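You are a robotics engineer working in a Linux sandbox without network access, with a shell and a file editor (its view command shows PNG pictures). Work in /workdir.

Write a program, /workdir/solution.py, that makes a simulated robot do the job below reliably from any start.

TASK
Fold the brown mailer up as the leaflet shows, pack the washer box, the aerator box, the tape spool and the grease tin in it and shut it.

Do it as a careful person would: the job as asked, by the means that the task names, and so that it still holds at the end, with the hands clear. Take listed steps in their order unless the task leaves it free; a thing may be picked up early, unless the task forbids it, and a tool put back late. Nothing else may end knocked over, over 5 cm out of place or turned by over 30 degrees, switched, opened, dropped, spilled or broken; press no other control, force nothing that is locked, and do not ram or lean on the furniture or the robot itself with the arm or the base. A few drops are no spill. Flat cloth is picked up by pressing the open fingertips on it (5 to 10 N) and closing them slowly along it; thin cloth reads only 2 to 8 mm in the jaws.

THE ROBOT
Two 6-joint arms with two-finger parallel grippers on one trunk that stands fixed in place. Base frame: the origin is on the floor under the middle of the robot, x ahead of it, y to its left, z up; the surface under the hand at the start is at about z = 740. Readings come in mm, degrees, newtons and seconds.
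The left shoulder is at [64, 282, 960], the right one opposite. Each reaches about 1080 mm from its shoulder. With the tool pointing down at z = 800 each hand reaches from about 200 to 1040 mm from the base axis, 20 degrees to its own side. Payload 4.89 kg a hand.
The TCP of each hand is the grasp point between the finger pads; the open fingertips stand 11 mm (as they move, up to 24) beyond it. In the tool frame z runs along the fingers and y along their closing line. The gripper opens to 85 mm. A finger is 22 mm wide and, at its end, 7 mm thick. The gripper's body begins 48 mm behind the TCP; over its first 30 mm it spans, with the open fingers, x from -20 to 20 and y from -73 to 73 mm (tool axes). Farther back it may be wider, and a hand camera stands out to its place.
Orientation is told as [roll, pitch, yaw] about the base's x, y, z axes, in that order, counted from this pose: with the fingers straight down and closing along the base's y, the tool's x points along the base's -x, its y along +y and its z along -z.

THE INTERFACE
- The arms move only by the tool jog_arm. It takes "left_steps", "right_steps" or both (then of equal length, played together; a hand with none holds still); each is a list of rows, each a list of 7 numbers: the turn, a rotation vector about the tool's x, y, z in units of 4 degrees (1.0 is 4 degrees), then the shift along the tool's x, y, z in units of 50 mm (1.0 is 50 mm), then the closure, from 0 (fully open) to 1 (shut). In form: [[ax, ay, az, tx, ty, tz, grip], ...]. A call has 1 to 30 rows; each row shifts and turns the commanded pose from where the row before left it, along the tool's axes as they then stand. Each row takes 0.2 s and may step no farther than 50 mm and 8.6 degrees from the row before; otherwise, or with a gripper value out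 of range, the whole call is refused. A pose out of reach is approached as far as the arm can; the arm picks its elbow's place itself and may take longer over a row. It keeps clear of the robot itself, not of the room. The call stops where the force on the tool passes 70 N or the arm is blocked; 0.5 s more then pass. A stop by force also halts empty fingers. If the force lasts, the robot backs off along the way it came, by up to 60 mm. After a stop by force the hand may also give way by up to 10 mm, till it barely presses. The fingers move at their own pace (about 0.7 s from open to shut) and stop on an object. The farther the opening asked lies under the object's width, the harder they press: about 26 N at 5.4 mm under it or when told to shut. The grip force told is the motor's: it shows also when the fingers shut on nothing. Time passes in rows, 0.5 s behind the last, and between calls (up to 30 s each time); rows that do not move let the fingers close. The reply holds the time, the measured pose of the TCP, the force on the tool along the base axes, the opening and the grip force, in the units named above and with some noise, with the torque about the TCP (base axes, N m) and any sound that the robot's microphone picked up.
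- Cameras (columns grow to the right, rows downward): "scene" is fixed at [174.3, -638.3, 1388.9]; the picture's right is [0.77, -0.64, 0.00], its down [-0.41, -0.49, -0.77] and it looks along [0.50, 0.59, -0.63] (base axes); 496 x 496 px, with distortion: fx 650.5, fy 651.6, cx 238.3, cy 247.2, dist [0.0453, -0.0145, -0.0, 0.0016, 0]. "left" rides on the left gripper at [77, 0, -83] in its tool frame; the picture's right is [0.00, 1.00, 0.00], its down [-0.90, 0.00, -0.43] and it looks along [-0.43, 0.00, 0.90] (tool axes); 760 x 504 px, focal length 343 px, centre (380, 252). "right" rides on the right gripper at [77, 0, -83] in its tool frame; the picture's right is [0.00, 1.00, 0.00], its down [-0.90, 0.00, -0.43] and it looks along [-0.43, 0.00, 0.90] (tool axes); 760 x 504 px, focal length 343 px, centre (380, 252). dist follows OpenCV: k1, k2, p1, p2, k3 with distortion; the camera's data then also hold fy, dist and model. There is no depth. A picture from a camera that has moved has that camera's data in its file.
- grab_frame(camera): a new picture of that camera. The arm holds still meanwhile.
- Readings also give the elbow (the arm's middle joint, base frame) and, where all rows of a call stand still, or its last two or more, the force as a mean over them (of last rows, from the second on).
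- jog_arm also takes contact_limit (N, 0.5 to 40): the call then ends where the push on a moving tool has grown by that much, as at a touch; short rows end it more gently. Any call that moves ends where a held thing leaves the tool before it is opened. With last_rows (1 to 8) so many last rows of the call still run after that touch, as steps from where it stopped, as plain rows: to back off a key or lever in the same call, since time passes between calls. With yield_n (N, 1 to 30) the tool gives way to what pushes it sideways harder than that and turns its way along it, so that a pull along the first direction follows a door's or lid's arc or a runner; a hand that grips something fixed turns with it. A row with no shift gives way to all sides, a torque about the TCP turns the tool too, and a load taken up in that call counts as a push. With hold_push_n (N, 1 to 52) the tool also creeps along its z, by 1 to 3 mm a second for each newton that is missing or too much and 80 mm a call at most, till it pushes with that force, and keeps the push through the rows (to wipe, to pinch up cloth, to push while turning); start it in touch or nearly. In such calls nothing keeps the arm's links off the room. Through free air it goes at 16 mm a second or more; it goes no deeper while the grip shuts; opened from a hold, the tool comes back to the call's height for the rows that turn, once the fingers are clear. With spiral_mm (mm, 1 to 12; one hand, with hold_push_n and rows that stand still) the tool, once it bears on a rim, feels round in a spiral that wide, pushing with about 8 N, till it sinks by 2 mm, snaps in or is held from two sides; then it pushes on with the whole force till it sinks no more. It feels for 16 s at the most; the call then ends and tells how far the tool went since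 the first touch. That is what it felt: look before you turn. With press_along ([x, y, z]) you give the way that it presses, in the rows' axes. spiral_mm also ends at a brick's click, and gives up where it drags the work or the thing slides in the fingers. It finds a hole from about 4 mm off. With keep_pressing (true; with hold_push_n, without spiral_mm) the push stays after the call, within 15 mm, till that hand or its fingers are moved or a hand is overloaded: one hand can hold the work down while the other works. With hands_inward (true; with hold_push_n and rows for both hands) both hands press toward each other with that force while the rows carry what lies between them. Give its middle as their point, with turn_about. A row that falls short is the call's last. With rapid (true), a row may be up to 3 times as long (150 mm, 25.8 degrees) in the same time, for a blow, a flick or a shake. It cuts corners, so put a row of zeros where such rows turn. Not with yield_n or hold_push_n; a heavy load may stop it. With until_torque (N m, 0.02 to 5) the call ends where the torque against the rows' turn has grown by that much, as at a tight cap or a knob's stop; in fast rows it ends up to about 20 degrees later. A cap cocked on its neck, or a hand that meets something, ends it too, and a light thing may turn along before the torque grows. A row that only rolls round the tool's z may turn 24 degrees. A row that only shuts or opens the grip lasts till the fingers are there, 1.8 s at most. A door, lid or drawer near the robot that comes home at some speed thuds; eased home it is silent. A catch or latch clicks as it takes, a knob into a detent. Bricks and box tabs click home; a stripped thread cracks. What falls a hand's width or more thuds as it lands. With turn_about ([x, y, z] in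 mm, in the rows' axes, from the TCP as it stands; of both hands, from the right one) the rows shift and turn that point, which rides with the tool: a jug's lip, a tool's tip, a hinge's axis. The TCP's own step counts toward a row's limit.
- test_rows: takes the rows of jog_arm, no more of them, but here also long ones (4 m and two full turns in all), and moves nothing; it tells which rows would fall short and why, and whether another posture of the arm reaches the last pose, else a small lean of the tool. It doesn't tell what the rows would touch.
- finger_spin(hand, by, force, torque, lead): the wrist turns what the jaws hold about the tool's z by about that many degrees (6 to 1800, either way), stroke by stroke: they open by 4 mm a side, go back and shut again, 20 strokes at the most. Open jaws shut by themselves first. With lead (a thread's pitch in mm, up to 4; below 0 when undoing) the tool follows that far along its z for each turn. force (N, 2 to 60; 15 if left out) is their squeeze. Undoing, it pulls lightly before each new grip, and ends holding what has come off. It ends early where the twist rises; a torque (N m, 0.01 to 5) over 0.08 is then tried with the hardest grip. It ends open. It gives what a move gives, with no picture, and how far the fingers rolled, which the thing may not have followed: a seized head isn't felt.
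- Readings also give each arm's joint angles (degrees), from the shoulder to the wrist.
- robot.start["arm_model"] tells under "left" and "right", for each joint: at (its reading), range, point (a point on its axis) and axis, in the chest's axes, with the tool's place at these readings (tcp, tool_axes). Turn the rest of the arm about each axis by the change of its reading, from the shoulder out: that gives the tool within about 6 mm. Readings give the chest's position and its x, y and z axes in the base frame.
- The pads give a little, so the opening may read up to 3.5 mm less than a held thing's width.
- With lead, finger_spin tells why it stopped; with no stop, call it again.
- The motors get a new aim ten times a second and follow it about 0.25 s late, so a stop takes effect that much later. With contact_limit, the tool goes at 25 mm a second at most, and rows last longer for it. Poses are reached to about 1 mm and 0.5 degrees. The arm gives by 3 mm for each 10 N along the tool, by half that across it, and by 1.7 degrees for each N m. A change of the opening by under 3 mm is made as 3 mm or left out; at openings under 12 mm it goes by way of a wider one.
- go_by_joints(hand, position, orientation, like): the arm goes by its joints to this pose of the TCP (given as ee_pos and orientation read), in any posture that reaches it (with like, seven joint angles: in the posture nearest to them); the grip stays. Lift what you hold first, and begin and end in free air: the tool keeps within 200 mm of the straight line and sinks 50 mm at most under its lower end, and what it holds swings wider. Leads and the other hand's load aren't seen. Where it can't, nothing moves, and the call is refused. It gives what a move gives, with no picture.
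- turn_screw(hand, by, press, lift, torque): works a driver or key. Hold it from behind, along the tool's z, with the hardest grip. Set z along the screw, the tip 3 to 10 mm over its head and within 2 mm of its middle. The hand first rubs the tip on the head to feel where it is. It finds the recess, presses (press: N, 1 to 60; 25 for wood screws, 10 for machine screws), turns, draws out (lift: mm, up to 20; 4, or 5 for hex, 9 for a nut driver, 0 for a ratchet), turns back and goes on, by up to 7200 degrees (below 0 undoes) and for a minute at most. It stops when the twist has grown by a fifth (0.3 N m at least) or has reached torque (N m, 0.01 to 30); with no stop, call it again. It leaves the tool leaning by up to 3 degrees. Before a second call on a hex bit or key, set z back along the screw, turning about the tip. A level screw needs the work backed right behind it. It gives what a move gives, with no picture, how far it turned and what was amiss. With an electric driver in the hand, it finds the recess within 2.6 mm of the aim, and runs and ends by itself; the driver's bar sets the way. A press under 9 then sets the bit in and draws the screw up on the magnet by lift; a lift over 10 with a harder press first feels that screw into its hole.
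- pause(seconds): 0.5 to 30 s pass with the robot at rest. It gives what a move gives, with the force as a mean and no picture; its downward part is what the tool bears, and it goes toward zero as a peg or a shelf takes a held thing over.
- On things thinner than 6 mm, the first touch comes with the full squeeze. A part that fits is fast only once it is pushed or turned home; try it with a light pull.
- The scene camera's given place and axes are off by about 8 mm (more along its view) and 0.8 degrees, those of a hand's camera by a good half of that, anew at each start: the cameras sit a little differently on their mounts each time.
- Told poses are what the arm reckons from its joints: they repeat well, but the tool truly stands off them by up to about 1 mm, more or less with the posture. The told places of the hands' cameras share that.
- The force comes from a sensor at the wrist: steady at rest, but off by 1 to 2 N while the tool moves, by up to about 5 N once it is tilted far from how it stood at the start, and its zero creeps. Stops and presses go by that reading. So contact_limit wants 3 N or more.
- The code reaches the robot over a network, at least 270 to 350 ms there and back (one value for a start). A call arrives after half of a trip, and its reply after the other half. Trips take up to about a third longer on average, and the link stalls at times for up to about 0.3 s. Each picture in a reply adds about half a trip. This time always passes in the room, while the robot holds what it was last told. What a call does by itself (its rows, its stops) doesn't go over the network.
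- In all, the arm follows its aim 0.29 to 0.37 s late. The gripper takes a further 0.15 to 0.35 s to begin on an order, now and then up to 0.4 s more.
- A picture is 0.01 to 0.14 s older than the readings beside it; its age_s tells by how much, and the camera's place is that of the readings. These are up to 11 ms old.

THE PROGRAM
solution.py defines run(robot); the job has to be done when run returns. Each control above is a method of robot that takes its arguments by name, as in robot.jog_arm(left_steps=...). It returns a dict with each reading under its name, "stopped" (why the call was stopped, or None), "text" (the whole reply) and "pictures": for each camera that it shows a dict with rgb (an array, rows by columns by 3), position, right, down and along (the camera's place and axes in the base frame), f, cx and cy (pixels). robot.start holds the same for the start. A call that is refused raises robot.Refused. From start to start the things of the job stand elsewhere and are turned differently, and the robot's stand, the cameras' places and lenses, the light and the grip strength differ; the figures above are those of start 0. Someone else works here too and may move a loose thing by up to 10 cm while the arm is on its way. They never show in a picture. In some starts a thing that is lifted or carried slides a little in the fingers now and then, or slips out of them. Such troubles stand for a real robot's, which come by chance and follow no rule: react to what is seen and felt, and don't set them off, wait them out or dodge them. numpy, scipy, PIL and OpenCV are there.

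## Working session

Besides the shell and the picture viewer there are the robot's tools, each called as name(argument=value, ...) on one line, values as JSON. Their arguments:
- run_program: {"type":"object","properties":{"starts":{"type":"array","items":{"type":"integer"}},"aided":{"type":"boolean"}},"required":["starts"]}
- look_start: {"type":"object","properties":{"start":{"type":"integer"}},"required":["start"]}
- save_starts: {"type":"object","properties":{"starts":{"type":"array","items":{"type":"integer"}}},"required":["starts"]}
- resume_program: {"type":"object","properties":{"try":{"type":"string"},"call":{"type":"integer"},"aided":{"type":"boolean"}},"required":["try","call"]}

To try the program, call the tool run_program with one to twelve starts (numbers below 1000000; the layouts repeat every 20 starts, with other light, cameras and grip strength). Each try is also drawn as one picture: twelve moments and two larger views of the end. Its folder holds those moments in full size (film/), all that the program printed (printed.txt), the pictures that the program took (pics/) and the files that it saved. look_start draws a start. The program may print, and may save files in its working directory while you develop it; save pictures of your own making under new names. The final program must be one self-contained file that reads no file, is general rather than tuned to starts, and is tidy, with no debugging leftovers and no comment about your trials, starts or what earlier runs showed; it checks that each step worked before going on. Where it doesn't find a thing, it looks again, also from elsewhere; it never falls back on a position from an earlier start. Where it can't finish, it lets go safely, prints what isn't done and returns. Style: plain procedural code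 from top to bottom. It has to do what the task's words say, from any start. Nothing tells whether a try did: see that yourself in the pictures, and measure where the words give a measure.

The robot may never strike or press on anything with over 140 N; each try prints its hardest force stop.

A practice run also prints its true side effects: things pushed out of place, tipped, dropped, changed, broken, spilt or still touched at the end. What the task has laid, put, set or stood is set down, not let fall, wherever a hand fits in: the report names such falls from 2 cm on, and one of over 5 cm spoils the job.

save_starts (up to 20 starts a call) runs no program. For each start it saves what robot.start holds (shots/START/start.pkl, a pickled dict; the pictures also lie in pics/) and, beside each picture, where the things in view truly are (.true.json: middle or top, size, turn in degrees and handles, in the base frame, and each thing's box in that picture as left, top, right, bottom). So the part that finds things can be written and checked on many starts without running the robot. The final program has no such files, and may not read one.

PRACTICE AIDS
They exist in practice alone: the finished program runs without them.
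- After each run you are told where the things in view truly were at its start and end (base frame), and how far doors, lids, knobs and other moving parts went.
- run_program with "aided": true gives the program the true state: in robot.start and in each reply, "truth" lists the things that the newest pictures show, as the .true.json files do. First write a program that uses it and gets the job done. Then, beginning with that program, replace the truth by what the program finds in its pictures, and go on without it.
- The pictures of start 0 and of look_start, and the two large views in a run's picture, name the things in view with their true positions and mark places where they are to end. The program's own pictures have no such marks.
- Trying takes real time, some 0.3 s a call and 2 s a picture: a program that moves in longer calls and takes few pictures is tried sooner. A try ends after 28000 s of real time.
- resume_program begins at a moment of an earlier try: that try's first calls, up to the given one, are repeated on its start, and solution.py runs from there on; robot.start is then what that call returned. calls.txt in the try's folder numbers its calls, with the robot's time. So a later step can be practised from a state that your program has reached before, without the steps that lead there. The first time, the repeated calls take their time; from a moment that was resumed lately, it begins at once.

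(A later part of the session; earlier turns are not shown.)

```bash
cd /workdir && cat src/c_place.py
```

```text
# ------------------------------------------------------------ looking round

def over(side, x, y, height, yaw=0):
    """Waypoint with the open hand pointing down over a spot, drawn in toward the shoulder if that is too far."""
    shoulder, reach = np.array([64, -282 * side]), np.sqrt(790 ** 2 - (height + 22) ** 2)
    spot = shoulder + ([x, y] - shoulder) * min(1, reach / np.linalg.norm([x, y] - shoulder))
    return (in_frame(*spot, height, side), turn(UP, yaw - side * (frame_pose()[2] + 90)) @ tool(), 85)


def look_from(side, x, y, height, yaw=0):
    travel(side, over(side, x, y, height, yaw), rest=2)
    return look(HAND[side])


def stand_by(side):
    travel(side, over(side, 520, -400 * side, 280))


def look_with_both(x, y, apart, height=310):
    right, left = (over(1, x, y - apart, height), over(-1, x, y + apart, height))
    move(work=[shifted(aimed('right'), max(0, 150 - aimed('right')[0][2]) * UP), right],
         hold=[shifted(aimed('left'), max(0, 150 - aimed('left')[0][2]) * UP), (left[0] * [-1, 1, 1], *right[1:])], rest=2)
    return [look(hand) for hand in HAND.values()]


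def side_look(side):
    """A picture of the mailer from above its side, with the camera turned outward."""
    travel(side, ((150, -5, 190), tool(camera=OUT), 0), rest=2)
    return look(HAND[side])


def refit(view, edges_of):
    """Lay the work frame on the mailer as the view shows it; gives how far it had strayed, in mm at its side."""
    old = frame_pose()
    for shift in ((0, 0, 0), (20, 0, 0), (-20, 0, 0), (0, 20, 0), (0, -20, 0), (45, 0, 0), (-45, 0, 0), (0, 45, 0), (0, -45, 0)):
        pose, share = fit_card([view], edges_of, old + shift, (14, 8, 4, 3))
        if share > 0.6:
            set_frame(*pose); mark('refit %.2f by %s' % (share, np.round(pose - old, 1)), blank=pose)
            return np.linalg.norm((pose - old) * [1, 1, 1.6])
    raise Trouble('the mailer does not look as it should')


def survey():
    """Find the blank, learn from it how the hand cameras sit, then find the table's edge and the items."""
    views = []
    for x, apart in ((480, 300), (700, 300), (600, 150), (400, 150)):
        views += look_with_both(x, 0, apart)
        pose = spot_blank(views)
        if pose is not None and len(views) > 2:
            break
    else:
        raise Trouble('the mailer is not to be seen')
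    x, y, _ = placed(np.array([0, 60, 0]), pose)
    close = []
    for side in HAND:
        stand_by(-side)
        close += [look_from(side, x - 150, y - 50 * side, 330), look_from(side, x, y - 40 * side, 280, 60),
                  look_from(side, x - 20, y - 90 * side, 210, -60)]
    stand_by(-1)
    pose = spot_blank(close)
    if pose is None:
        raise Trouble('the mailer is not to be seen')
    pose, share = fit_card(close, blank_edges, pose, (16, 10, 6, 3), calibrate=True); mark('calibrated %.2f %s' % (share, np.round(list(S['mounts'].values()), 1).tolist()), blank=pose)
    if share < 0.5:
        raise Trouble('the mailer does not have the expected outline')
    S['edge'] = table_edge(views + close, pose)
    if S['edge'] is None:
        S['edge'] = table_edge(look_with_both(pose[0] - 200, 0, 250) + look_with_both(pose[0] - 140, 0, 330, 240), pose)
    if S['edge'] is None:
        raise Trouble("the table's edge is not to be seen")
    mark('edge %.1f' % S['edge'])
    for name in ITEMS:
        if not note_item(name, views + close):
            search_item(name)
    return pose


def note_item(name, views, worst=2.2):
    """Keep the item's pose if one of the views shows it well."""
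    found = [fit for fit in (spot_item(view, name) for view in views) if fit and S['edge'] - 10 < fit[1][0] < S['edge'] + 520]
    if not found or min(found)[0] > worst:
        return False
    S['items'][name] = np.array(min(found)[1]); mark('saw %.1f' % min(found)[0], item=name)
    return True


def search_item(name):
    """Look for an item from one place after another, first on the side where it was."""
    first = -1 if S['items'].get(name, (0, 0))[1] > 0 else 1
    views = []
    for side in (first, -first):
        stand_by(-side)
        for ahead, aside in ((120, 380), (320, 380), (300, 170), (60, 170), (200, 520)):
            views.append(look_from(side, S['edge'] + ahead, -aside * side, 290))
            if note_item(name, views[-1:]):
                return
    if not note_item(name, views, 8):
        raise Trouble('the %s is not to be seen' % name)


# ------------------------------------------------------------ moving items

GRASP_HEIGHT = 7.0


def gap_to(outline, point):
    """Distance of a point from a convex or concave outline; below 0 inside."""
    return -cv2.pointPolygonTest(np.float32(outline[:, :2]), (float(point[0]), float(point[1])), True)


def others_than(name):
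    return [cv2.convexHull(np.float32(placed(item_corners(other), pose)[:, :2]))[:, 0] for other, pose in S['items'].items() if other != name]


def too_far(name):
    """Whether the item lies too far from the shoulder for an upright hand."""
    x, y, _ = S['items'][name]
    return np.hypot(x - 64, abs(y) - 282) > 820


def best_grasp(name, lengthwise):
    """The closing line (its yaw from the item's length) that leaves the fingers most room, the width along it and that room."""
    x, y, yaw = S['items'][name]
    length, width, _ = ITEMS[name]['size']
    if length == width:
        grasps = [(a - 90 - yaw, length) for a in range(-60, 91, 30)]
    else:
        grasps = [(0, length), (90, width)][:1 if lengthwise else 2]
    found = []
    for angle, size in grasps:
        pads = placed(np.array([(a * (size / 2 + 12), b * 8, 0) for a in (-1, 1) for b in (-1, 1)]), (x, y, yaw + angle))
        room = min([12] + [gap_to(other, pad) - 4 for other in others_than(name) for pad in pads])
        found.append((room - abs(wrap(yaw + angle + 90, 180)) / (8 if too_far(name) else 50) - 3 * (size < length), angle, size, room))
    return max(found)[1:]


def holding(side, size):
    return abs(S['reply'][HAND[side] + '_opening'] - size + 1) < 4.5


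def pick_up(name, pitch=0, lengthwise=False):
    """Look at an item from close by, take it and lift it a little.

    Gives the side of the hand, the closing line's yaw from the item's length and the width held, or None.
    """
    def at(height, opening):
        x, y, yaw = S['items'][name]
        return (in_frame(x, y, height, side), turn(UP, wrap(side * (yaw + angle - frame_pose()[2]), 180)) @ tool(pitch, -90), opening)

    before = S['items'][name]
    side = -1 if before[1] > 0 else 1
    angle, size, _ = best_grasp(name, lengthwise)
    travel(side, at(80, 85), rest=2)
    if not note_item(name, [look(HAND[side])], 3.5):
        search_item(name)
        return None
    if np.linalg.norm((S['items'][name] - before)[:2]) > 15:
        return None
    angle, size, _ = best_grasp(name, lengthwise)
    move(side, work=[at(70, 85), at(28, size + 16)])
    if move(side, work=[at(GRASP_HEIGHT, size + 16)], step=6, contact_limit=8):
        move(side, work=[at(GRASP_HEIGHT, size + 4)], rest=1)
        grip(side, size - 8); mark('gripped %.1f' % S['reply'][HAND[side] + '_opening'])
        if holding(side, size):
            move(side, work=[shifted(aimed(HAND[side], side), 30 * UP)], step=15)
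        if holding(side, size):
            return side, angle, size
    grip(side, min(85, size + 20))
    travel(side, at(80, 85)); mark('missed')
    return None


def free_spot(name, outlines):
    """A spot at the side of the table, clear of the work, the other items and those outlines."""
    x, y, _ = S['items'][name]
    spots = [(a, b * np.sign(y)) for a in np.arange(max(460, S['edge'] + 60), min(850, S['edge'] + 380), 15) for b in (410, 440)]
    return max(spots, key=lambda spot: 20 * min([75] + [gap_to(other, spot) for other in others_than(name) + outlines])
               - abs(spot[0] - 600) - 0.3 * abs(spot[0] - x) - abs(spot[1]))


def set_aside(name, outlines=()):
    """Stand an item at the side of the table with its length across the robot."""
    for _ in range(6):
        pitch = 20 * too_far(name)
        held = pick_up(name, pitch)
        if not held:
            continue
        side, angle, size = held
        x, y = free_spot(name, list(outlines))
        tip, axes, width = aimed(HAND[side], side)
        now = np.degrees(np.arctan2(axes[0, 0], -axes[1, 0]))
        yaw = now if ITEMS[name]['size'][0] == ITEMS[name]['size'][1] else angle * np.sign(now)
        way = (in_frame(x, y, GRASP_HEIGHT, side), turn(UP, yaw) @ tool(pitch, -90), width)
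        move(side, work=[shifted(way, 30 * UP)], step=30)
        carried = holding(side, size)
        if carried:
            move(side, work=[way], step=6, contact_limit=8)
        grip(side, size + 14)
        move(side, work=[shifted(aimed(HAND[side], side), 30 * UP), (*shifted(way, 80 * UP)[:2], 85)], rest=2); mark('set aside')
        if not note_item(name, [look(HAND[side])], 3.5):
            search_item(name)
        if np.linalg.norm(S['items'][name][:2] - [x, y]) < 25:
            return
    raise Trouble('the %s could not be set aside' % name)


# ------------------------------------------------------- placing the blank

OVERHANG = 52.0


def lane(yaw):
    """The pose in which the blank, at that yaw, lies in front of the robot between the table's edge and the leaflet."""
    outline = BLANK @ turn(UP, yaw)[:2, :2].T
    low, high = outline.min(axis=0), outline.max(axis=0)
    fingers = 150 * abs(cosd(yaw)) + 68 * abs(sind(yaw))
    return np.array([S['edge'] + max(min(-15 - low[0], 405 - high[0]), fingers + 8), -(low[1] + high[1]) / 2, yaw])


def clear_the_way(pose):
    """Set aside what lies in the room that the blank and the hands need; tells whether there was any."""
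    flat = np.column_stack([BLANK, 0 * BLANK[:, 0]])
    outlines = [placed(flat, pose + (lane(pose[2]) - pose) * part) for part in (0, 0.3, 0.6, 1)]
    waiting = [name for name, item in S['items'].items() if abs(item[1]) < 375 or min(gap_to(o, item) for o in outlines) < 45]
    for name in sorted(waiting, key=lambda name: (-best_grasp(name, False)[2], -abs(S['items'][name][1]))):
        set_aside(name, outlines)
        if abs(S['items'][name][1]) < 375:
            raise Trouble('the %s is in the way' % name)
    return bool(waiting)


def find_blank(near):
    x, y, _ = placed(np.array([0, 60, 0]), near)
    views = []
    for ahead, apart in ((-30, 140), (80, 230), (-130, 230)):
        views += look_with_both(x + ahead, np.clip(y, -100, 100), apart, 280)
        pose = spot_blank(views)
        if pose is not None:
            pose, share = fit_card(views, blank_edges, pose); mark('blank %.2f' % share, blank=pose)
            if share > 0.5:
                for name in ITEMS:
                    note_item(name, views, 1.5)
                return pose
    raise Trouble('the flat mailer is not to be seen')


def slide_blank(route, corners):
    """Set a fingertip in two of the corners between ears and side walls and lead the blank along the route.

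    Poses are (x, y, yaw); a corner is given by the signs of its u and v.
    """
    set_frame(0, 0, 0)
    route = np.array(route)
    middle = turn(UP, (route[0, 2] + route[-1, 2]) / 2)
    camera = min((OUT, -OUT, FRONT, -FRONT), key=lambda c: (middle @ c)[0])
    reach = np.array([138.5, 59, 0]) + ([11, 7, 0] if camera[0] else [7, 11, 0])
    corners = sorted((np.array([*c, 0]) for c in corners), key=lambda c: (middle @ (c * reach))[1])

    def at(corner, pose, slack, height):
        axes = turn(UP, pose[2])
        return ([pose[0], pose[1], height] + axes @ ((reach + slack) * corner), axes @ tool(camera=camera), 0)

    right, left = ([at(c, route[0], 7, 150), at(c, route[0], 7, 70)] for c in corners)
    move(work=right, hold=left, rest=2)
    pose, share = fit_card([look(hand) for hand in HAND.values()], blank_edges, route[0]); mark('hover %.2f' % share, blank=pose)
    if share > 0.4 and np.abs(pose - route[0]).max() < 4:
        right, left = ([at(c, route[0], 7, 8), (*at(c, route[0], 7, -1), 5), (*at(c, route[0], 0.3, -1), 4)] for c in corners)
        move(work=right, hold=left)
        run = np.r_[0, np.cumsum(np.linalg.norm(np.diff(route, axis=0) * [1, 1, 2.9], axis=1))]
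        count = int(run[-1] / 14) + 5
        ease = np.cumsum([min(k + 1, count - k, 5) for k in range(count)])
        poses = np.column_stack([np.interp(ease / ease[-1] * run[-1], run, column) for column in route.T])
        right, left = ([at(c, pose, 0.3, -1) for pose in poses] for c in corners)
        done = move(work=right, hold=left); mark('slid')
        if done:
            right, left = ([at(c, route[-1], 4, 0), at(c, route[-1], 6, 70)] for c in corners)
            move(work=right, hold=left)
    move(work=[shifted(aimed('right'), 80 * UP)], hold=[shifted(aimed('left'), 80 * UP)])
    set_frame(0, 0, -90)


def place_blank(pose):
    """Bring the blank square to the table's edge, lid away from the robot, with its front wall jutting out."""
    goal = np.array([S['edge'] + 119.5 - OVERHANG, 0, -90])
    for _ in range(9):
        if clear_the_way(pose):
            pose = find_blank(pose)
        askew = wrap(pose[2] - goal[2])
        pose[2] = goal[2] + askew
        if abs(pose[0] - goal[0]) < 3 and abs(pose[1]) < 15 and abs(askew) < 1.5:
            return set_frame(*pose)
        if 0 < pose[0] - goal[0] < 60 and abs(pose[1]) < 15 and abs(askew) < 4:
            route, corners = [pose, goal], ((1, 1), (-1, 1))
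        else:
            stages = []
            for sign in (1, -1):
                line = wrap(askew + 23.6 * sign, 180)
                left = askew + np.clip(line - askew, -70, 70) - line
                beyond = abs(line) > 72 or pose[0] - 165 * abs(sind(line)) < S['edge']
                stages.append((beyond, round(abs(left)), max(abs(line), 23.6), left, sign))
            *_, left, sign = min(stages)
            route = [pose] + [lane(goal[2] + a) for a in np.linspace(askew, left, 2 + int(abs(askew - left) / 8))]
            corners = ((1, sign), (-1, -sign))
        slide_blank(route, corners)
        pose = find_blank(route[-1])
    raise Trouble('the mailer could not be brought to the edge of the table')
```

```bash
cd /workdir && cat src/d_fold.py
```

```text
# ----------------------------------------------------------------- folding

HALF_DEPTH = 56.5
HALF_WIDTH = 88.3
SLACK = 79.0
PRESS = -4.5
SET_TIME = 8.0
CLEAR = ((210, -20, 180), tool(10), 0)


def about_u(hinge_v, angle, radius, u):
    """Point at that angle from +v (toward up) around a crease that runs along u."""
    return np.array([u, hinge_v + radius * cosd(angle), 1.5 + radius * sind(angle)])


def pressing(u, v, axes):
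    """Waypoints that set the shut fingers on the flat card with about 20 N."""
    corner = 8 * abs(axes[2, 0]) + 7 * abs(axes[2, 1])
    return [((u, v, 16 + corner), axes, 0), ((u, v, corner - 5.5), axes, 0, 8)]


def lower_pad(point, axes, width, depth=0.0):
    """Waypoint that puts the inner face of the lower pad on a point, depth from its tip."""
    across = axes[:, 1] * np.sign(axes[2, 1])
    return (point + axes[:, 2] * depth + across * width / 2, axes, width)


def raise_back_wall():
    upright, stand = tool(20, 180), tool(45, 180)

    def low(toward):
        far = np.interp(S['origin'][0], [480, 600], [0, 26]) * np.interp(toward, [22, 55], [1, 0.3])
        return tool(60, toward - far, UP)

    move(work=[((130, 280, 120), low(22), 0), ((130, 280, 12), low(22), 0)],
         hold=[((-60, -117, 90), upright, 0), ((-60, -117, 12), upright, 0), ((-60, -117, -5), upright, 0, 4)]); mark('tilted')
    move(work=[((45, 255, 12), low(22), 0, 25), ((45, 255, 20), low(22), 0)]); mark('under')
    move(hold=[((-60, -117, 15), upright, 0, 6), ((-120, -8, 45), stand, 0), *pressing(-120, -8, stand)]); mark('held')

    def behind(angle, radius):
        point = about_u(HALF_DEPTH, angle, radius, 45) + np.interp(angle, [10, 90], [12, 9.5]) * np.array([0, sind(angle), -cosd(angle)])
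        return (point, low(np.interp(angle, [12, 50, 90, 120], [22, 35, 35, 55])), 0)

    move(work=[behind(a, np.interp(a, [95, 140], [200, 52])) for a in (*np.linspace(12, 130, 20), *np.linspace(134, 158, 7))], rest=2); mark('over')
    wait(SET_TIME); mark('waited')
    move(work=[*(behind(a, 52)[:1] + (low(55), 0) for a in (145, 130, 115, 100, 85)), ((110, 130, 90), low(55), 0), ((220, 110, 150), low(30), 0), shifted(CLEAR, [20, 20, 10])]); mark('free')
    view = side_look(1)
    refit(view, side_edges)
    return not shows_card(view, 1, (25, 45, 65), (205, 230, 255), 0)


def raise_front_wall():
    stand, axes, width = tool(25, 180), tool(36, -90, OUT), 64

    def at(angle):
        swing = turn(-OUT, angle)
        if angle < 52:
            return lower_pad([45, -HALF_DEPTH, 1.5] + swing @ [0, -63, -1.5], axes, width, 18)
        return lower_pad([45, -HALF_DEPTH, 1.5] + swing @ [0, -45, -1.5], axes, width)

    start = shifted(at(0), [0, -19, -6])
    move(work=[((200, 60, 180), tool(10), 0), shifted(start, [40, 40, 130]), shifted(start, [0, 10, 70]), shifted(start, 25 * UP), start],
         hold=[shifted(aimed('left'), 25 * UP), ((-60, -20, 24), stand, 0), *pressing(-50, 18, stand)]); mark('ready')
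    move(work=[shifted(at(0), -6 * UP)], step=10); mark('under')
    move(work=[at(a) for a in np.linspace(0, 137, 21)], rest=2); mark('over')
    wait(SET_TIME); mark('waited')
    move(work=[at(a) for a in (120, 100, 80, 60)] + [shifted(at(60), [0, 0, 70]), CLEAR],
         hold=[aimed('left')] * 4 + [((-50, 0, 30), stand, 0), ((-60, -20, 100), stand, 0)]); mark('free')
    refit(side_look(1), side_edges)
    move(work=[CLEAR])
    if take_front_wall(1, SLACK):
        return True
    leave_front_wall(1, SLACK)
    return False


def wall_hold(angle, rise=0.0, width=0, tilt=0.0):
    """The holding hand's waypoint with the front wall between its pads, the wall standing at that angle.

    rise lifts the hand, below 0 it presses; tilt tips the box back about its rear crease.
    """
    lean, tip_back = turn(OUT, 90 - angle), turn(OUT, -tilt)
    tip = np.array([-36, -2 * HALF_DEPTH, 1.5]) + lean @ [0, 0, 36.5 + rise]
    return (tip_back @ tip + [0, HALF_DEPTH, 0], tip_back @ lean @ tool(18, 180, -OUT), width)


def pinching(side):
    """Whether one thickness of card is between the pads."""
    return 1.2 < S['reply'][HAND[side] + '_opening'] < 6


def take_front_wall(side, angle):
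    move(side, hold=[wall_hold(angle, 110, 36), wall_hold(angle, 0, 36), wall_hold(angle, 0, 20)]); mark('astride')
    grip(-side, 0); mark('pinched %.1f' % S['reply'][HAND[-side] + '_opening'])
    return pinching(-side)


def leave_front_wall(side, angle):
    grip(-side, 30)
    move(side, hold=[wall_hold(angle, 110, 30), (CLEAR[0] * np.array([-1, 1, 1]), tool(10, 180), 0)]); mark('left')


def change_hands(side, angle):
    """The hand of this side stops holding the front wall and the other one takes over."""
    move(-side, hold=[wall_hold(angle)])
    if not take_front_wall(side, angle):
        raise Trouble('the front wall could not be taken over')
    leave_front_wall(-side, angle)
    move(side, hold=[wall_hold(angle, PRESS)])


def check_hold(side, view, angle):
    """Take the front wall anew if the box has slid in the holding hand or out of it; gives whether it had not."""
    held = S['origin'], S['axes']
    if refit(view, side_edges) < 3 and pinching(-side):
        return True
    seen = S['origin'], S['axes']
    S['origin'], S['axes'] = held
    leave_front_wall(side, angle)
    S['origin'], S['axes'] = seen
    refit(side_look(side), side_edges)
    move(side, work=[CLEAR])
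    if not take_front_wall(side, angle):
        raise Trouble('the front wall could not be taken again')
    move(side, hold=[wall_hold(angle, PRESS)])
    return False


def carry_box():
    """Bring the box wholly onto the table, square to the robot and to where both hands reach round it."""
    x = max(500, S['edge'] + 80)
    move(hold=[wall_hold(SLACK, tilt=3)])
    set_frame(x, 0, -90)
    move(hold=[(*wall_hold(SLACK, tilt=3), 22), wall_hold(SLACK, PRESS)]); mark('carried')
    check_hold(1, side_look(1), SLACK)
    move(work=[CLEAR])
    return abs(S['origin'][0] - x) < 12 and abs(wrap(frame_pose()[2] + 90)) < 4


def fold_ear(side, end):
    """end is -1 for the front ear, 1 for the back ear."""

    def at(angle):
        axes = tool(32, -10) if end < 0 else tool(48, np.interp(angle, [20, 150], [10, -28]))
        along = np.array([cosd(angle), -end * sind(angle), 0])
        behind = np.array([sind(angle), end * cosd(angle), 0])
        corner = 11 * abs(behind @ axes[:, 0]) + 7 * abs(behind @ axes[:, 1])
        return ([85, HALF_DEPTH * end, 20] + 40 * along + (1.5 + corner) * behind, axes, 0)

    start = shifted(at(0), [0, 25 * end, 0])
    if end < 0:
        move(side, work=[shifted(start, [30, 0, 90]), start])
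    else:
        move(side, work=[shifted(start, [70, -60, 60]), shifted(start, [70, 0, 10]), start])
    mark('ready')
    move(side, work=[at(a) for a in np.linspace(0, 152 if end < 0 else 156, 14)], rest=2); mark('over')
    wait(SET_TIME / 2)
    move(side, work=[at(a) for a in (135, 110, 85, 65)] + [shifted(at(65), [40, -10 * end, 70])]); mark('free')


def fold_ears(side):
    for end in (1, -1):
        fold_ear(side, end)
    view = side_look(side)
    move(side, work=[CLEAR])
    check_hold(side, view, SLACK)
    return not any(shows_card(view, side, (108, 116, 124), v, (42, 50)) for v in (60, -66))


def behind_side_wall(angle):
    point = [HALF_WIDTH, np.interp(angle, [25, 65], [-41, -12]), 1.5] + turn([0, -1, 0], angle) @ [np.interp(angle, [5, 12, 45, 76], [124, 116, 116, 82]), 0, -1.5]
    return (point, tool(np.interp(angle, [20, 60], [55, 60])), 0)


def raise_side_wall(side):
    start = behind_side_wall(4.5)
    move(side, work=[shifted(start, [45, 0, 70]), shifted(start, [45, 0, 2])], hold=[wall_hold(SLACK + a / 4, tilt=a) for a in np.linspace(0, 24, 6)]); mark('lifted')
    if pinching(-side):
        move(side, work=[start], step=15); mark('under')
    move(side, hold=[*(wall_hold(SLACK + a / 4, tilt=a) for a in np.linspace(20, 0, 6)), wall_hold(SLACK, PRESS)]); mark('down')
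    if pinching(-side):
        move(side, work=[behind_side_wall(a) for a in np.linspace(12, 86, 11)]); mark('up')
        wait(SET_TIME / 2)
        move(side, work=[*(behind_side_wall(a) for a in (70, 55, 40, 30)), shifted(behind_side_wall(30), [60, 0, 40])]); mark('free')
    move(side, work=[shifted(CLEAR, 30 * OUT)])
    view = side_look(side)
    move(side, work=[shifted(CLEAR, 30 * OUT)])
    if not shows_card(view, side, (206, 214), (-30, 0, 30), 0):
        return True
    check_hold(side, view, SLACK)
    return False


def roll_side_wall(side):
    width = 50
    S['clicks'] = 0

    def astride(height, lean, opening, gap=1.0):
        axes = tool(lean)
        return (np.array([89.8 + gap, -12, height]) + opening / 2 * np.array([-cosd(lean), 0, sind(lean)]), axes, opening)

    move(side, work=[shifted(CLEAR, 40 * OUT), shifted(behind_side_wall(30), [60, 0, 40]), *(behind_side_wall(a) for a in np.linspace(30, 76, 7))]); mark('up')
    grip(side, width); mark('open')
    move(side, work=[astride(48, 60, width, 7)], hold=[wall_hold(90, PRESS)], step=10); mark('60')
    move(side, work=[astride(46, 40, width, 6), astride(44, 20, width, 3)]); mark('20')
    move(side, work=[astride(40, 0, width)]); mark('0')
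    move(side, work=[astride(28, 0, width)], step=6); mark('down')
    move(side, work=[astride(28, 0, w, 2) for w in np.linspace(46, 30, 4)], rest=1); mark('closing')
    move(side, work=[astride(7, 0, 30, 2)], step=5); mark('deep')
    move(side, work=[astride(7, 0, 22, 3), astride(7, 0, 18, 4.1)], rest=3); mark('18')
    thick = grip(side, 0); mark('shut %.1f' % thick)
    grip(side, 26); mark('open')
    move(side, work=[shifted(aimed(HAND[side], side), 75 * UP)]); mark('free')
    return thick


def press_side_wall(side):
    """Press the doubled wall down until its tabs click into the slots."""
    move(side, work=[((82, -5, 82), tool(), 0)], rest=3)
    move(side, work=[((82, -5, 57), tool(), 0)], step=4, rest=2); mark('pressed %.1f' % tip_of(HAND[side], side)[2])
    low = tip_of(HAND[side], side)[2] < 67.5
    move(side, work=[((82, -5, 100), tool(), 0)]); mark('free')
    return low and S['clicks'] > 0


def lock_side_wall(side):
    if not 6 < roll_side_wall(side) < 14:
        raise Trouble('the %s side wall did not roll over' % HAND[side])
    attempt(press_side_wall, 'the %s side wall did not lock' % HAND[side], side)


def nudge_back_wall(side):
    axes = tool(50, 40, UP)
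    move(side, work=[((220, 130, 150), axes, 0), ((40, 120, 130), axes, 0), ((40, 80, 130), axes, 0), ((40, 46, 130), axes, 0, 8)], rest=3); mark('nudged')
    move(side, work=[((40, 90, 130), axes, 0, 12), ((220, 130, 150), axes, 0)]); mark('free')


def fold_box():
    attempt(raise_back_wall, 'the back wall does not stand')
    attempt(raise_front_wall, 'the front wall does not stand')
    attempt(carry_box, 'the mailer could not be moved onto the table')
    attempt(fold_ears, 'the right ears are not folded in', 1)
    change_hands(-1, SLACK)
    attempt(fold_ears, 'the left ears are not folded in', -1)
    attempt(raise_side_wall, 'the left side wall is not raised', -1)
    change_hands(1, SLACK)
    attempt(raise_side_wall, 'the right side wall is not raised', 1)
    nudge_back_wall(1)
    lock_side_wall(1)
    change_hands(-1, 90)
    lock_side_wall(-1)
    move(-1, work=[CLEAR])
    leave_front_wall(-1, 90)
```

```bash
cd /workdir && cat src/e_pack.py src/f_shut.py src/z_dev.py; cat mk.sh r7.py r8.py ed.py
```

```text
# ----------------------------------------------------------------- packing

def top_look(side):
    """Look down into the box, lay the work frame on it and stand by."""
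    travel(side, ((0, 30, 270), tool(), 85), rest=2)
    view = look(HAND[side])
    stand_by(side)
    refit(view, box_edges)
    return view


def in_box(view, name):
    floor = np.stack(np.meshgrid(np.arange(-76, 77, 2), np.arange(-52, 53, 2), [20]), axis=-1)[:, :, 0]
    area = 4 * np.sum(sample(np.float32(tint_of(view, name)), project(view, placed(floor, frame_pose()))) > 0.5); mark('%s area %d' % (name, area))
    return area > 100


def lay_in_box(side, name, pitch):
    """Carry the held item in from the side and set it on its place, tipped a little so that the hand clears the wall."""
    length, (u, v) = ITEMS[name]['size'][0], ITEMS[name]['place']
    axes = turn([0, 1, 0], -15 * np.sign(side * u)) @ tool(pitch, -90)
    tip = np.array([side * u, v, 3 + 5 + GRASP_HEIGHT + length / 2 * sind(15)])
    here = aimed(HAND[side], side)
    above = (tip * [0.6, 1, 0] + [0, -25 * sind(pitch), 100], axes, here[2])
    gate = ((230, -15, 100), axes, here[2])
    move(side, work=[shifted(gate, [60, 0, -60]), gate, above], step=35); mark('over')
    if holding(side, length):
        move(side, work=[(tip + 25 * UP, axes, here[2])])
        move(side, work=[(tip, axes, here[2])], step=6, contact_limit=6); mark('down')
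        grip(side, length + 5); mark('let go')
        move(side, work=[(*shifted(aimed(HAND[side], side), 18 * UP), 10), (above[0], axes, length + 5)])
    move(side, work=[(gate[0], axes, length + 5)]); mark('out')


def pack(name):
    length, width, _ = ITEMS[name]['size']
    x, _, yaw = S['items'][name]
    askew = abs(wrap(yaw + 90, 180)) if length > width else 0
    if too_far(name) or x < 440 or askew > 50 or best_grasp(name, True)[2] < 6:
        set_aside(name)
    pitch = 20 if ITEMS[name]['place'][1] > 0 else 0
    held = pick_up(name, pitch, lengthwise=True)
    if not held:
        return False
    lay_in_box(held[0], name, pitch)
    if in_box(top_look(held[0]), name):
        del S['items'][name]
        return True
    search_item(name)
    return False


def pack_box():
    stand_by(-1)
    top_look(1)
    for name in ITEMS:
        attempt(pack, 'the %s is not in the box' % name, name, tries=7)
    view = top_look(1)
    for name in ITEMS:
        if not in_box(view, name):
            raise Trouble('the %s is not to be seen in the box' % name)

# ---------------------------------------------------------------- shutting

LID_HINGE = np.array([0.0, HALF_DEPTH, 64.5])
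LID_LENGTH = 109.5


def on_lid(u, lid, tuck, along, out=0.0):
    """Point so far beyond the tuck crease (below 0: on the lid) and so far outside the card's middle."""
    crease = LID_HINGE + turn(OUT, lid) @ [u, 0, LID_LENGTH]
    return crease + turn(OUT, lid + tuck * (along > 0)) @ [0, out, along]


def crease_tuck(side):
    def at(angle, width, back=0):
        return (on_lid(46 + back, 2, angle, 41), turn(OUT, 2 + angle) @ tool(90, 0, UP), width)

    move(side, work=[(at(0, 40, 120)[0], tool(45, 20), 40), at(0, 40, 100), at(0, 40), at(0, 16)]); mark('astride')
    width = grip(side, 0); mark('pinched %.1f' % width)
    if not pinching(side):
        move(side, work=[at(0, 40), at(0, 40, 100)])
        return False
    move(side, work=[at(a, 0) for a in np.linspace(0, 114, 15)], rest=3); mark('over')
    move(side, work=[at(a, 0) for a in np.linspace(110, 70, 6)]); mark('back')
    grip(side, 24)
    move(side, work=[at(70, 24, 90)]); mark('free')
    return True


def fold_wing(side, askew):
    def at(angle):
        axes = tool(66, np.interp(angle, [0, 150], [22 - askew, -32]), UP)
        along, behind = np.array([cosd(angle), -sind(angle), 0]), np.array([sind(angle), cosd(angle), 0])
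        corner = 9 * abs(behind @ axes[:, 0]) + 7 * abs(behind @ axes[:, 1])
        return ([77, HALF_DEPTH + np.interp(angle, [0, 60, 170], [-9, -9, 7]), 121] + 43 * along + (1.5 + corner) * behind, axes, 0)

    start = shifted(at(0), [0, 30, 0])
    move(side, work=[shifted(start, [60, 0, 30]), start]); mark('ready')
    move(side, work=[at(a) for a in np.linspace(0, 164, 18)], rest=2); mark('over')
    wait(SET_TIME / 2)
    move(side, work=[at(a) for a in (145, 120, 95, 75)] + [shifted(at(75), [70, 0, 20]), (CLEAR[0], tool(30), 0)]); mark('free')
    view = side_look(side)
    move(side, work=[(CLEAR[0], tool(30), 0)])
    return not shows_card(view, side, (108, 116, 124), 60, (115, 128, 140))


def rim_hold(rise):
    """The holding hand's waypoint with its level fingers on top of the side wall."""
    return (np.array([-83.5, -5, 66 + 11 + rise]), tool(90, 180, UP), 0)


def astride_lid(lid, tuck, back=36, front=34):
    """Waypoint with one fingertip on the lid and the other on the tuck flap."""
    a, b = on_lid(0, lid, tuck, -back, 1.5), on_lid(0, lid, tuck, front, 1.5)
    across = unit(a - b)
    return ((a + b) / 2, np.column_stack([OUT, -across, np.cross(OUT, -across)]), np.linalg.norm(a - b))


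def finger_on_lid(lid, lean, width, back=36, out=1.5):
    """Waypoint with the rear fingertip on the lid, the wrist leaning forward by lean."""
    axes = turn(OUT, lean) @ tool(camera=OUT)
    return (on_lid(0, lid, 0, -back, out) + axes[:, 1] * width / 2, axes, width)


def shut_lid(side):
    move(side, work=[shifted(finger_on_lid(0, -28, 84, 22, 9), [0, 35, 70]), finger_on_lid(0, -28, 84, 22, 9)]); mark('ready')
    move(side, work=[finger_on_lid(a, -28, 84, 22 + a / 2.2) for a in np.linspace(0, 30, 7)]); mark('30')
    move(side, work=[astride_lid(a, t) for a, t in zip(np.linspace(31, 42, 10), np.linspace(62, 119, 10))], rest=1); mark('42')
    move(side, work=[astride_lid(a, 119) for a in np.linspace(45, 58, 5)], rest=1); mark('58')
    move(side, work=[astride_lid(a, 119) for a in np.linspace(60, 69, 4)], rest=1); mark('66')
    move(side, work=[finger_on_lid(70, lean, width) for lean, width in zip(np.linspace(30, 5, 6), np.linspace(44, 66, 6))], rest=1); mark('67')
    move(side, hold=[shifted(rim_hold(4), 0 * OUT), shifted(rim_hold(15), -50 * OUT)])
    move(side, work=[finger_on_lid(a, 0, 66) for a in np.linspace(73, 95, 7)], rest=1); mark('home')
    wait(SET_TIME)
    move(side, work=[(*shifted(finger_on_lid(90, 0, 66), 15 * UP), 4), shifted(finger_on_lid(90, 0, 66), 100 * UP)]); mark('free')
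    stand_by(-side)
    travel(side, ((0, 110, 170), tool(), 85), rest=2)
    view = look(HAND[side]); mark('looked')
    stand_by(side)
    refit(view, box_edges)
    return not shows_card(view, side, (-50, -25, 25, 50), (-66, 72), 66)


def front_hold(rise, width, ahead=0):
    return (np.array([-14, -HALF_DEPTH - ahead, 38 + rise]), tool(8, 180, -OUT), width)


def steady_box(side):
    move(side, hold=[shifted(front_hold(70, 30, 30), -90 * OUT), front_hold(60, 30, 20), front_hold(36, 30), front_hold(0, 30), front_hold(0, 16)])
    width = grip(-side, 0)
    if not pinching(-side):
        raise Trouble('the box could not be steadied')
    move(side, hold=[front_hold(PRESS, 0)]); mark('steady %.1f' % width)


def unsteady_box(side):
    move(side, hold=[front_hold(0, 0)])
    grip(-side, 20)
    move(side, hold=[front_hold(36, 20), front_hold(60, 20, 25), shifted(front_hold(110, 20, 25), -190 * OUT)]); mark('left')


def swivel_box(side, by):
    """Turn the box about its middle with the holding hand, so that its far side swings away from the robot."""
    tip, axes, width = front_hold(0.5, 0)
    move(side, hold=[(turn(UP, a) @ tip, turn(UP, a) @ axes, width) for a in np.linspace(0, by, 8)])
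    S['axes'] = S['axes'] @ turn(UP, side * by)
    move(side, hold=[front_hold(PRESS, 0)]); mark('swivelled')


def shut_box():
    move(work=[CLEAR])
    steady_box(1)
    attempt(fold_wing, 'the right wing is not folded in', 1, 0)
    unsteady_box(1)
    steady_box(-1)
    swivel_box(-1, 24)
    attempt(crease_tuck, 'the tuck flap is not creased', -1)
    attempt(fold_wing, 'the left wing is not folded in', -1, 18)
    move(1, hold=[shifted(rim_hold(45), -70 * OUT), rim_hold(12), (*rim_hold(-3), 4)]); mark('rim')
    unsteady_box(-1)
    if not shut_lid(1):
        raise Trouble('the lid is not shut')

import sys
TR = {}; LAST = {}
def note():
    for t in S['reply'].get('truth', []): TR[t['name']] = t
    return [t['name'] for t in S['reply'].get('truth', [])]
def ang(n): note(); return TR['brown mailer ' + n]['now']
def look(hand):
    r = S['robot'].grab_frame(camera=hand); S['reply'].update(truth=r.get('truth', [])); note()
    return view_from(hand, r['pictures'][hand])
def true_frame():
    note(); m = TR['brown mailer']; set_frame(m['centre'][0], m['centre'][1], m['yaw'])
def mark(tag, blank=None, item=None, **kw):
    if tag in QUIET or tag.startswith('saw') and sys._getframe(2).f_code.co_name == 'find_blank': return
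    if item or blank is not None:
        note(); t = TR.get(item or 'brown mailer'); p = S['items'][item] if item else blank
        e = [p[0] - t['centre'][0], p[1] - t['centre'][1], wrap(p[2] - t['yaw'], 180 if item else 360) * (not item or 'box' in item)] if t else [0] * 3
        return print('%5.1f %s %s (%.0f %.0f %.0f) err %.0f %.0f %.1f' % (S['reply']['time'], tag, (item or '')[:4], *p, *e))
    seen = note(); r = S['reply']; m = TR['brown mailer']
    s = '%5.1f %-8s' % (r['time'], tag)
    for h in ('left', 'right'):
        F = S['axes'].T @ np.array(r[h + '_ft_force']); e = np.linalg.norm(measured(h)[0] - S['aim'][h][0])
        if np.linalg.norm(F) > 2 or e > 3: s += ' %sF[%.0f %.0f %.0f]e%.0f' % (h[0], *F, e)
    s += ' ' + ' '.join(''.join(w[0] for w in n.split()[2:]).upper() + '=%d' % round(TR[n]['now']) for n in sorted(seen) if 'now' in TR[n] and abs(TR[n]['now'] - LAST.get(n, 0)) >= 1.5 and LAST.update({n: TR[n]['now']}) is None)
    p = S['axes'].T @ (np.array(m['centre']) - S['origin'])
    s += ' | %.0f %.0f y%.1f t%.0f' % (p[0], p[1], wrap(m['yaw'] - np.degrees(np.arctan2(S['axes'][1, 0], S['axes'][0, 0]))), m['tilt'])
    if r.get('stopped'): s += ' STOP ' + r['stopped'][:60]
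    for l in r['text'].split('\n'):
        if l and l.split(':')[0] not in KNOWN and 'joints allow' not in l and not l.startswith('stop'): s += ' NOTE ' + l[:150]
    if type(S['robot']).__module__ == 'sim':
        s += '  // ' + S['robot'].contacts() + ' // ' + S['robot'].arms.report()
        S['robot'].shot(tag, **{**VIEW, **kw})
    print(s)
KNOWN = ['time', 'chest position', 'chest axes'] + [h + '_' + k for h in HAND.values() for k in ('ee_pos', 'orientation', 'ft_force', 'ft_torque', 'opening', 'finger_force', 'joint angles', 'elbow', 'mean force', 'still pressing with')]
QUIET = []; VIEW = {}; ARMS = False

STATES = {}
_move, _grip = move, grip
def remember(): STATES[round(S['reply']['time'], 1)] = ({h: (a[0].tolist(), a[1].tolist(), a[2]) for h, a in S['aim'].items()}, S['origin'].tolist(), S['axes'].tolist(), {k: v.tolist() for k, v in S['mounts'].items()}, {k: v.tolist() for k, v in S['items'].items()}, S.get('edge'))
def move(*a, **k): 
    r = _move(*a, **k); remember()
    if not r and 'contact_limit' not in k: print('%5.1f MOVE ENDED' % S['reply']['time'], S['reply']['stopped'], [l[:260] for l in S['reply']['text'].split('\n') if 'reach' in l])
    return r
def grip(*a, **k): r = _grip(*a, **k); remember(); return r
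def recall(state):
    S['aim'] = {h: (np.array(a[0]), np.array(a[1]), a[2]) for h, a in state[0].items()}; S['origin'] = np.array(state[1]); S['axes'] = np.array(state[2])
    S['mounts'] = {k: np.array(v) for k, v in state[3].items()}; S['items'] = {k: np.array(v) for k, v in state[4].items()}; S['edge'] = state[5]
def snap(c, tag=''):
    r = S['robot'].grab_frame(camera=c); S['reply'].update(truth=r['truth']); mark('snap ' + tag)
def run(robot):
    import pickle
    begin(robot); note()
    try: main()
    except Trouble as t: print('TROUBLE', t)
    finally: pickle.dump(STATES, open('states.pkl', 'wb'))
import builtins
def print(*a):
    with open('log.txt', 'a') as f: builtins.print(*a, file=f)
    if a and str(a[0]).startswith('TROUBLE'): builtins.print(*a)
cat src/[a-z]_*.py $1 > solution.py
if [ -n "$2" ]; then python3 st.py $2 $3 >> solution.py; fi
date
def main():
    place_blank(survey()); mark('placed')
    fold_box(); pack_box(); shut_box(); mark('end')
def main():
    recall(STATE)
    def at(corner, pose):
        axes = turn(UP, pose[2])
        return ([pose[0], pose[1], -1] + axes @ ((np.array([145.5, 70, 0]) + .3) * corner), axes @ tool(camera=FRONT), 0)
    c = [np.array([1, -1, 0]), np.array([-1, 1, 0])]
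    def go(yaws, **k):
        ok = move(work=[at(c[0], lane(y)) for y in yaws], hold=[at(c[1], lane(y)) for y in yaws], **k)
        look('right'); t = TR['brown mailer']
        mark('%d %s lane %s blank %s %s tip %s' % (yaws[-1], ok, lane(yaws[-1]).round(), t['centre'], t['yaw'], tip_of('right').round(1))); return ok
    go(np.arange(-176, -137, 2))
    for y in range(-136, -104, 2):
        if not go([y], contact_limit=25): break
def sub(f,*pairs):
    f='/workdir/src/'+f+'.py'; s=open(f).read()
    for a,b in zip(pairs[::2],pairs[1::2]):
        assert s.count(a)==1,(f,a,s.count(a)); s=s.replace(a,b)
    open(f,'w').write(s)
```

```bash
cd /workdir && ls runs | tail -20; cat runs/030_start46/log.txt; ls runs/030_start46 runs/030_start46/pics | head -60; echo; cat runs/029_start46/log.txt
```

```text
021_start14
022_start14
023_start14
024_start14
025_start14
026_start14
027_start20
027_start22
027_start26
027_start27
027_start29
027_start30
027_start37
028_start14
028_start22
028_start26
028_start27
029_start42
029_start46
030_start46
176.5 -138 True lane [ 498.   34. -138.] blank [503.0, 75.0, 742.0] -173.0 tip [344.4  -9.5   2.4] lF[3 -1 8]e4 rF[0 3 9]e4  | 503 75 y-173.0 t0
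178.8 -136 True lane [ 494.   29. -136.] blank [497.0, 71.0, 742.0] -171.0 tip [ 3.406e+02 -2.100e+01  2.000e-01] lF[2 0 7]e4 rF[1 1 2]e1  | 497 71 y-171.0 t0
181.0 -134 True lane [ 492.   25. -134.] blank [493.0, 69.0, 742.0] -170.0 tip [ 3.397e+02 -3.110e+01  1.000e-01] lF[3 -1 8]e4 rF[-0 2 4]e1  | 493 69 y-170.0 t0
183.0 -132 True lane [ 489.   20. -132.] blank [490.0, 67.0, 742.0] -169.0 tip [339.5 -41.2   0. ] lF[3 -1 7]e4 rF[-0 2 3]e1  | 490 67 y-169.0 t0
185.0 -130 True lane [ 487.   16. -130.] blank [485.0, 64.0, 742.0] -167.0 tip [ 3.394e+02 -5.100e+01  2.000e-01] lF[3 -2 7]e4 rF[0 2 3]e1  | 485 64 y-167.0 t0
187.0 -128 True lane [ 484.   13. -128.] blank [481.0, 62.0, 742.0] -166.0 tip [ 3.392e+02 -5.900e+01  2.000e-01] lF[2 -1 8]e4 rF[1 2 3]e1  | 481 62 y-166.0 t0
188.9 -126 True lane [ 482.   10. -126.] blank [476.0, 61.0, 742.0] -165.0 tip [339.2 -67.1   0. ] lF[3 -3 7]e4 rF[-0 2 3]e1  | 476 61 y-165.0 t0
191.0 -124 True lane [ 479.    6. -124.] blank [472.0, 59.0, 742.0] -164.0 tip [ 3.397e+02 -7.550e+01  2.000e-01] lF[2 -1 7]e4 rF[1 1 3]e1  | 472 59 y-164.0 t0
193.2 -122 True lane [ 476.    3. -122.] blank [466.0, 57.0, 742.0] -162.0 tip [338.5 -83.1   0. ] lF[3 -3 8]e4 rF[0 3 4]e1  | 466 57 y-162.0 t0
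195.1 -120 True lane [ 472.    0. -120.] blank [462.0, 55.0, 742.0] -161.0 tip [ 3.386e+02 -9.130e+01  1.000e-01] lF[3 -1 8]e4 rF[0 2 3]e1  | 462 55 y-161.0 t0
197.1 -118 True lane [ 469.   -0. -118.] blank [456.0, 55.0, 742.0] -159.0 tip [ 3.385e+02 -9.570e+01  2.000e-01] lF[3 -3 7]e4 rF[-0 2 2]e1  | 456 55 y-159.0 t0
199.1 -116 True lane [ 465.   -0. -116.] blank [451.0, 56.0, 742.0] -158.0 tip [ 3.379e+02 -1.008e+02  2.000e-01] lF[4 -2 8]e4 rF[0 1 2]e1  | 451 56 y-158.0 t0
201.1 -114 True lane [ 462.   -0. -114.] blank [445.0, 56.0, 742.0] -156.0 tip [ 338.6 -105.3    0. ] lF[3 -2 7]e4 rF[0 0 3]e1  | 445 56 y-156.0 t0
203.1 -112 True lane [ 458.   -0. -112.] blank [439.0, 56.0, 742.0] -155.0 tip [ 3.382e+02 -1.088e+02  1.000e-01] lF[3 -3 8]e4 rF[0 2 3]e1  | 439 56 y-155.0 t0
205.3 -110 True lane [ 454.   -0. -110.] blank [433.0, 57.0, 742.0] -153.0 tip [ 3.371e+02 -1.132e+02  1.000e-01] lF[3 -2 7]e4 rF[0 2 3]e1  | 433 57 y-153.0 t0
207.3 -108 True lane [ 450.   -0. -108.] blank [427.0, 56.0, 742.0] -151.0 tip [ 3.378e+02 -1.174e+02  2.000e-01] lF[3 -2 8]e4 rF[-0 1 4]e1  | 427 56 y-151.0 t0
209.3 -106 True lane [ 445.   -0. -106.] blank [420.0, 56.0, 742.0] -150.0 tip [ 3.375e+02 -1.211e+02  2.000e-01] lF[3 -2 7]e4 rF[-0 2 3]e1  | 420 56 y-150.0 t0
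runs/030_start46:
calls.txt
film
film.png
log.txt
pics
printed.txt
solution.py
states.pkl

runs/030_start46/pics:
112_right.json
112_right.png
114_right.json
114_right.png
116_right.json
116_right.png
118_right.json
118_right.png
120_right.json
120_right.png
123_right.json
123_right.png
125_right.json
125_right.png
127_right.json
127_right.png
129_right.json
129_right.png
131_right.json
131_right.png
134_right.json
134_right.png
136_right.json
136_right.png
138_right.json
138_right.png
140_right.json
140_right.png
142_right.json
142_right.png
144_right.json
144_right.png
147_right.json
147_right.png

 46.3 calibrated 0.95 [[-5.2, -4.4, -0.7, -0.3, -0.5, -0.3], [-5.9, 2.0, -4.1, -0.0, 0.1, -0.1]]  (542 30 125) err 0 0 -0.2
 46.3 edge 330.5  | -30 542 y-145.0 t0
 46.3 saw 0.9 wash (524 337 104) err -1 1 0.3
 46.3 saw 0.4 aera (423 -352 57) err -1 -1 -0.2
 46.3 saw 0.2 tape (398 279 1) err -1 1 0.0
 46.3 saw 0.3 grea (591 -259 4) err 0 -1 -0.0
 51.7 saw 0.3 aera (424 -352 57) err -0 -1 0.2
 60.2 gripped 50.0  | -30 542 y-145.0 t0
 70.2 set aside  | -30 542 y-145.0 t0
 70.2 saw 0.3 aera (595 -410 90) err -0 -0 0.2
 73.9 saw 0.4 wash (524 337 105) err -1 1 0.8
 83.0 gripped 58.0  | -30 542 y-145.0 t0
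 92.5 set aside  | -30 542 y-145.0 t0
 92.5 saw 0.4 wash (595 410 90) err -0 0 -0.4
 96.2 saw 0.3 tape (398 279 -1) err -1 1 0.0
105.4 gripped 50.0  | -30 542 y-145.0 t0
115.3 set aside  | -30 542 y-145.0 t0
115.3 saw 0.4 tape (491 411 -0) err -1 1 0.0
118.7 saw 0.3 grea (590 -259 -1) err -1 -1 -0.0
126.5 gripped 42.1  | -30 542 y-145.0 t0
136.4 set aside  | -30 542 y-145.0 t0
136.4 saw 0.3 grea (700 -411 -1) err 0 -0 -0.0
140.6 blank 0.95  (542 30 125) err -0 0 -0.2
145.7 hover 0.87  (541 30 -235) err -1 -0 -0.2
154.8 slid     rF[-0 -2 3]e2  | 508 82 y-178.0 t0
161.0 blank 0.95  (507 83 182) err -1 1 0.4
166.8 hover 0.54  (508 83 -177) err -0 1 0.6
176.0 MOVE ENDED stopped in row 23 (right hand): the force on the tool passed its limit at 70 N (the readings are from after the stop); the commanded pose is now the measured one []
176.0 slid     lF[-1 -1 3]e0  | 453 24 y-117.0 t0 STOP stopped in row 23 (right hand): the force on the tool passed
180.0 blank 0.93  (452 24 243) err -1 -0 -0.2
184.5 hover 0.59  (452 24 -117) err -1 -0 -0.2
189.9 MOVE ENDED stopped in row 5 (left hand): the force on the tool passed its limit at 70 N (the readings are from after the stop); the commanded pose is now the measured one []
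189.9 slid     rF[-2 -2 6]e0  | 457 15 y-118.0 t0 STOP stopped in row 5 (left hand): the force on the tool passed i
194.1 blank 0.94  (456 15 242) err -1 0 -0.1
198.6 hover 0.61  (456 15 -118) err -1 0 -0.0
204.8 MOVE ENDED stopped in row 9 (right hand): the force on the tool passed its limit at 70 N (the readings are from after the stop); the commanded pose is now the measured one []
204.8 slid      | 443 -2 y-104.0 t0 STOP stopped in row 9 (right hand): the force on the tool passed 
208.9 blank 0.93  (444 -1 256) err -0 1 -0.3
213.3 hover 0.60  (444 -1 -104) err -0 1 -0.4
219.7 slid     lF[3 0 7]e3 rF[-2 -3 4]e1  | 441 0 y-92.0 t0
225.4 blank 0.95  (440 0 268) err -1 0 -0.4
229.8 hover 0.61  (440 -0 -92) err -1 -0 -0.4
236.1 slid     lF[3 -2 6]e2 rF[4 0 4]e2  | 401 -1 y-90.0 t0
241.7 blank 0.95  (400 -0 270) err -1 1 -0.2
241.7 placed    | 1 1 y0.2 t0
247.4 tilted   rF[-0 4 -1]e1 FW=-4 | 1 -2 y-0.8 t12
249.5 under    lF[2 1 2]e2 rF[0 3 -2]e0  | 1 -2 y-0.8 t12
252.7 held     lF[2 -0 24]e7 rF[1 3 -2]e0 BW=6 FW=-1 LBE=3 LFE=4 LOW=4 L=5 | -1 -2 y0.2 t4
259.6 over     lF[2 1 24]e7 rF[-1 9 24]e9 BW=144 LBE=-14 LFE=1 LOW=0 RBE=-13 | -0 -2 y0.2 t0
268.5 waited   lF[2 0 24]e7 rF[1 7 11]e4 BW=151 LBE=-38 RBE=-38 | -0 -2 y0.2 t0
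273.8 free     lF[0 2 24]e7 BW=89 LBE=-17 L=2 | -0 -2 y0.2 t0
TROUBLE the mailer does not look as it should
```

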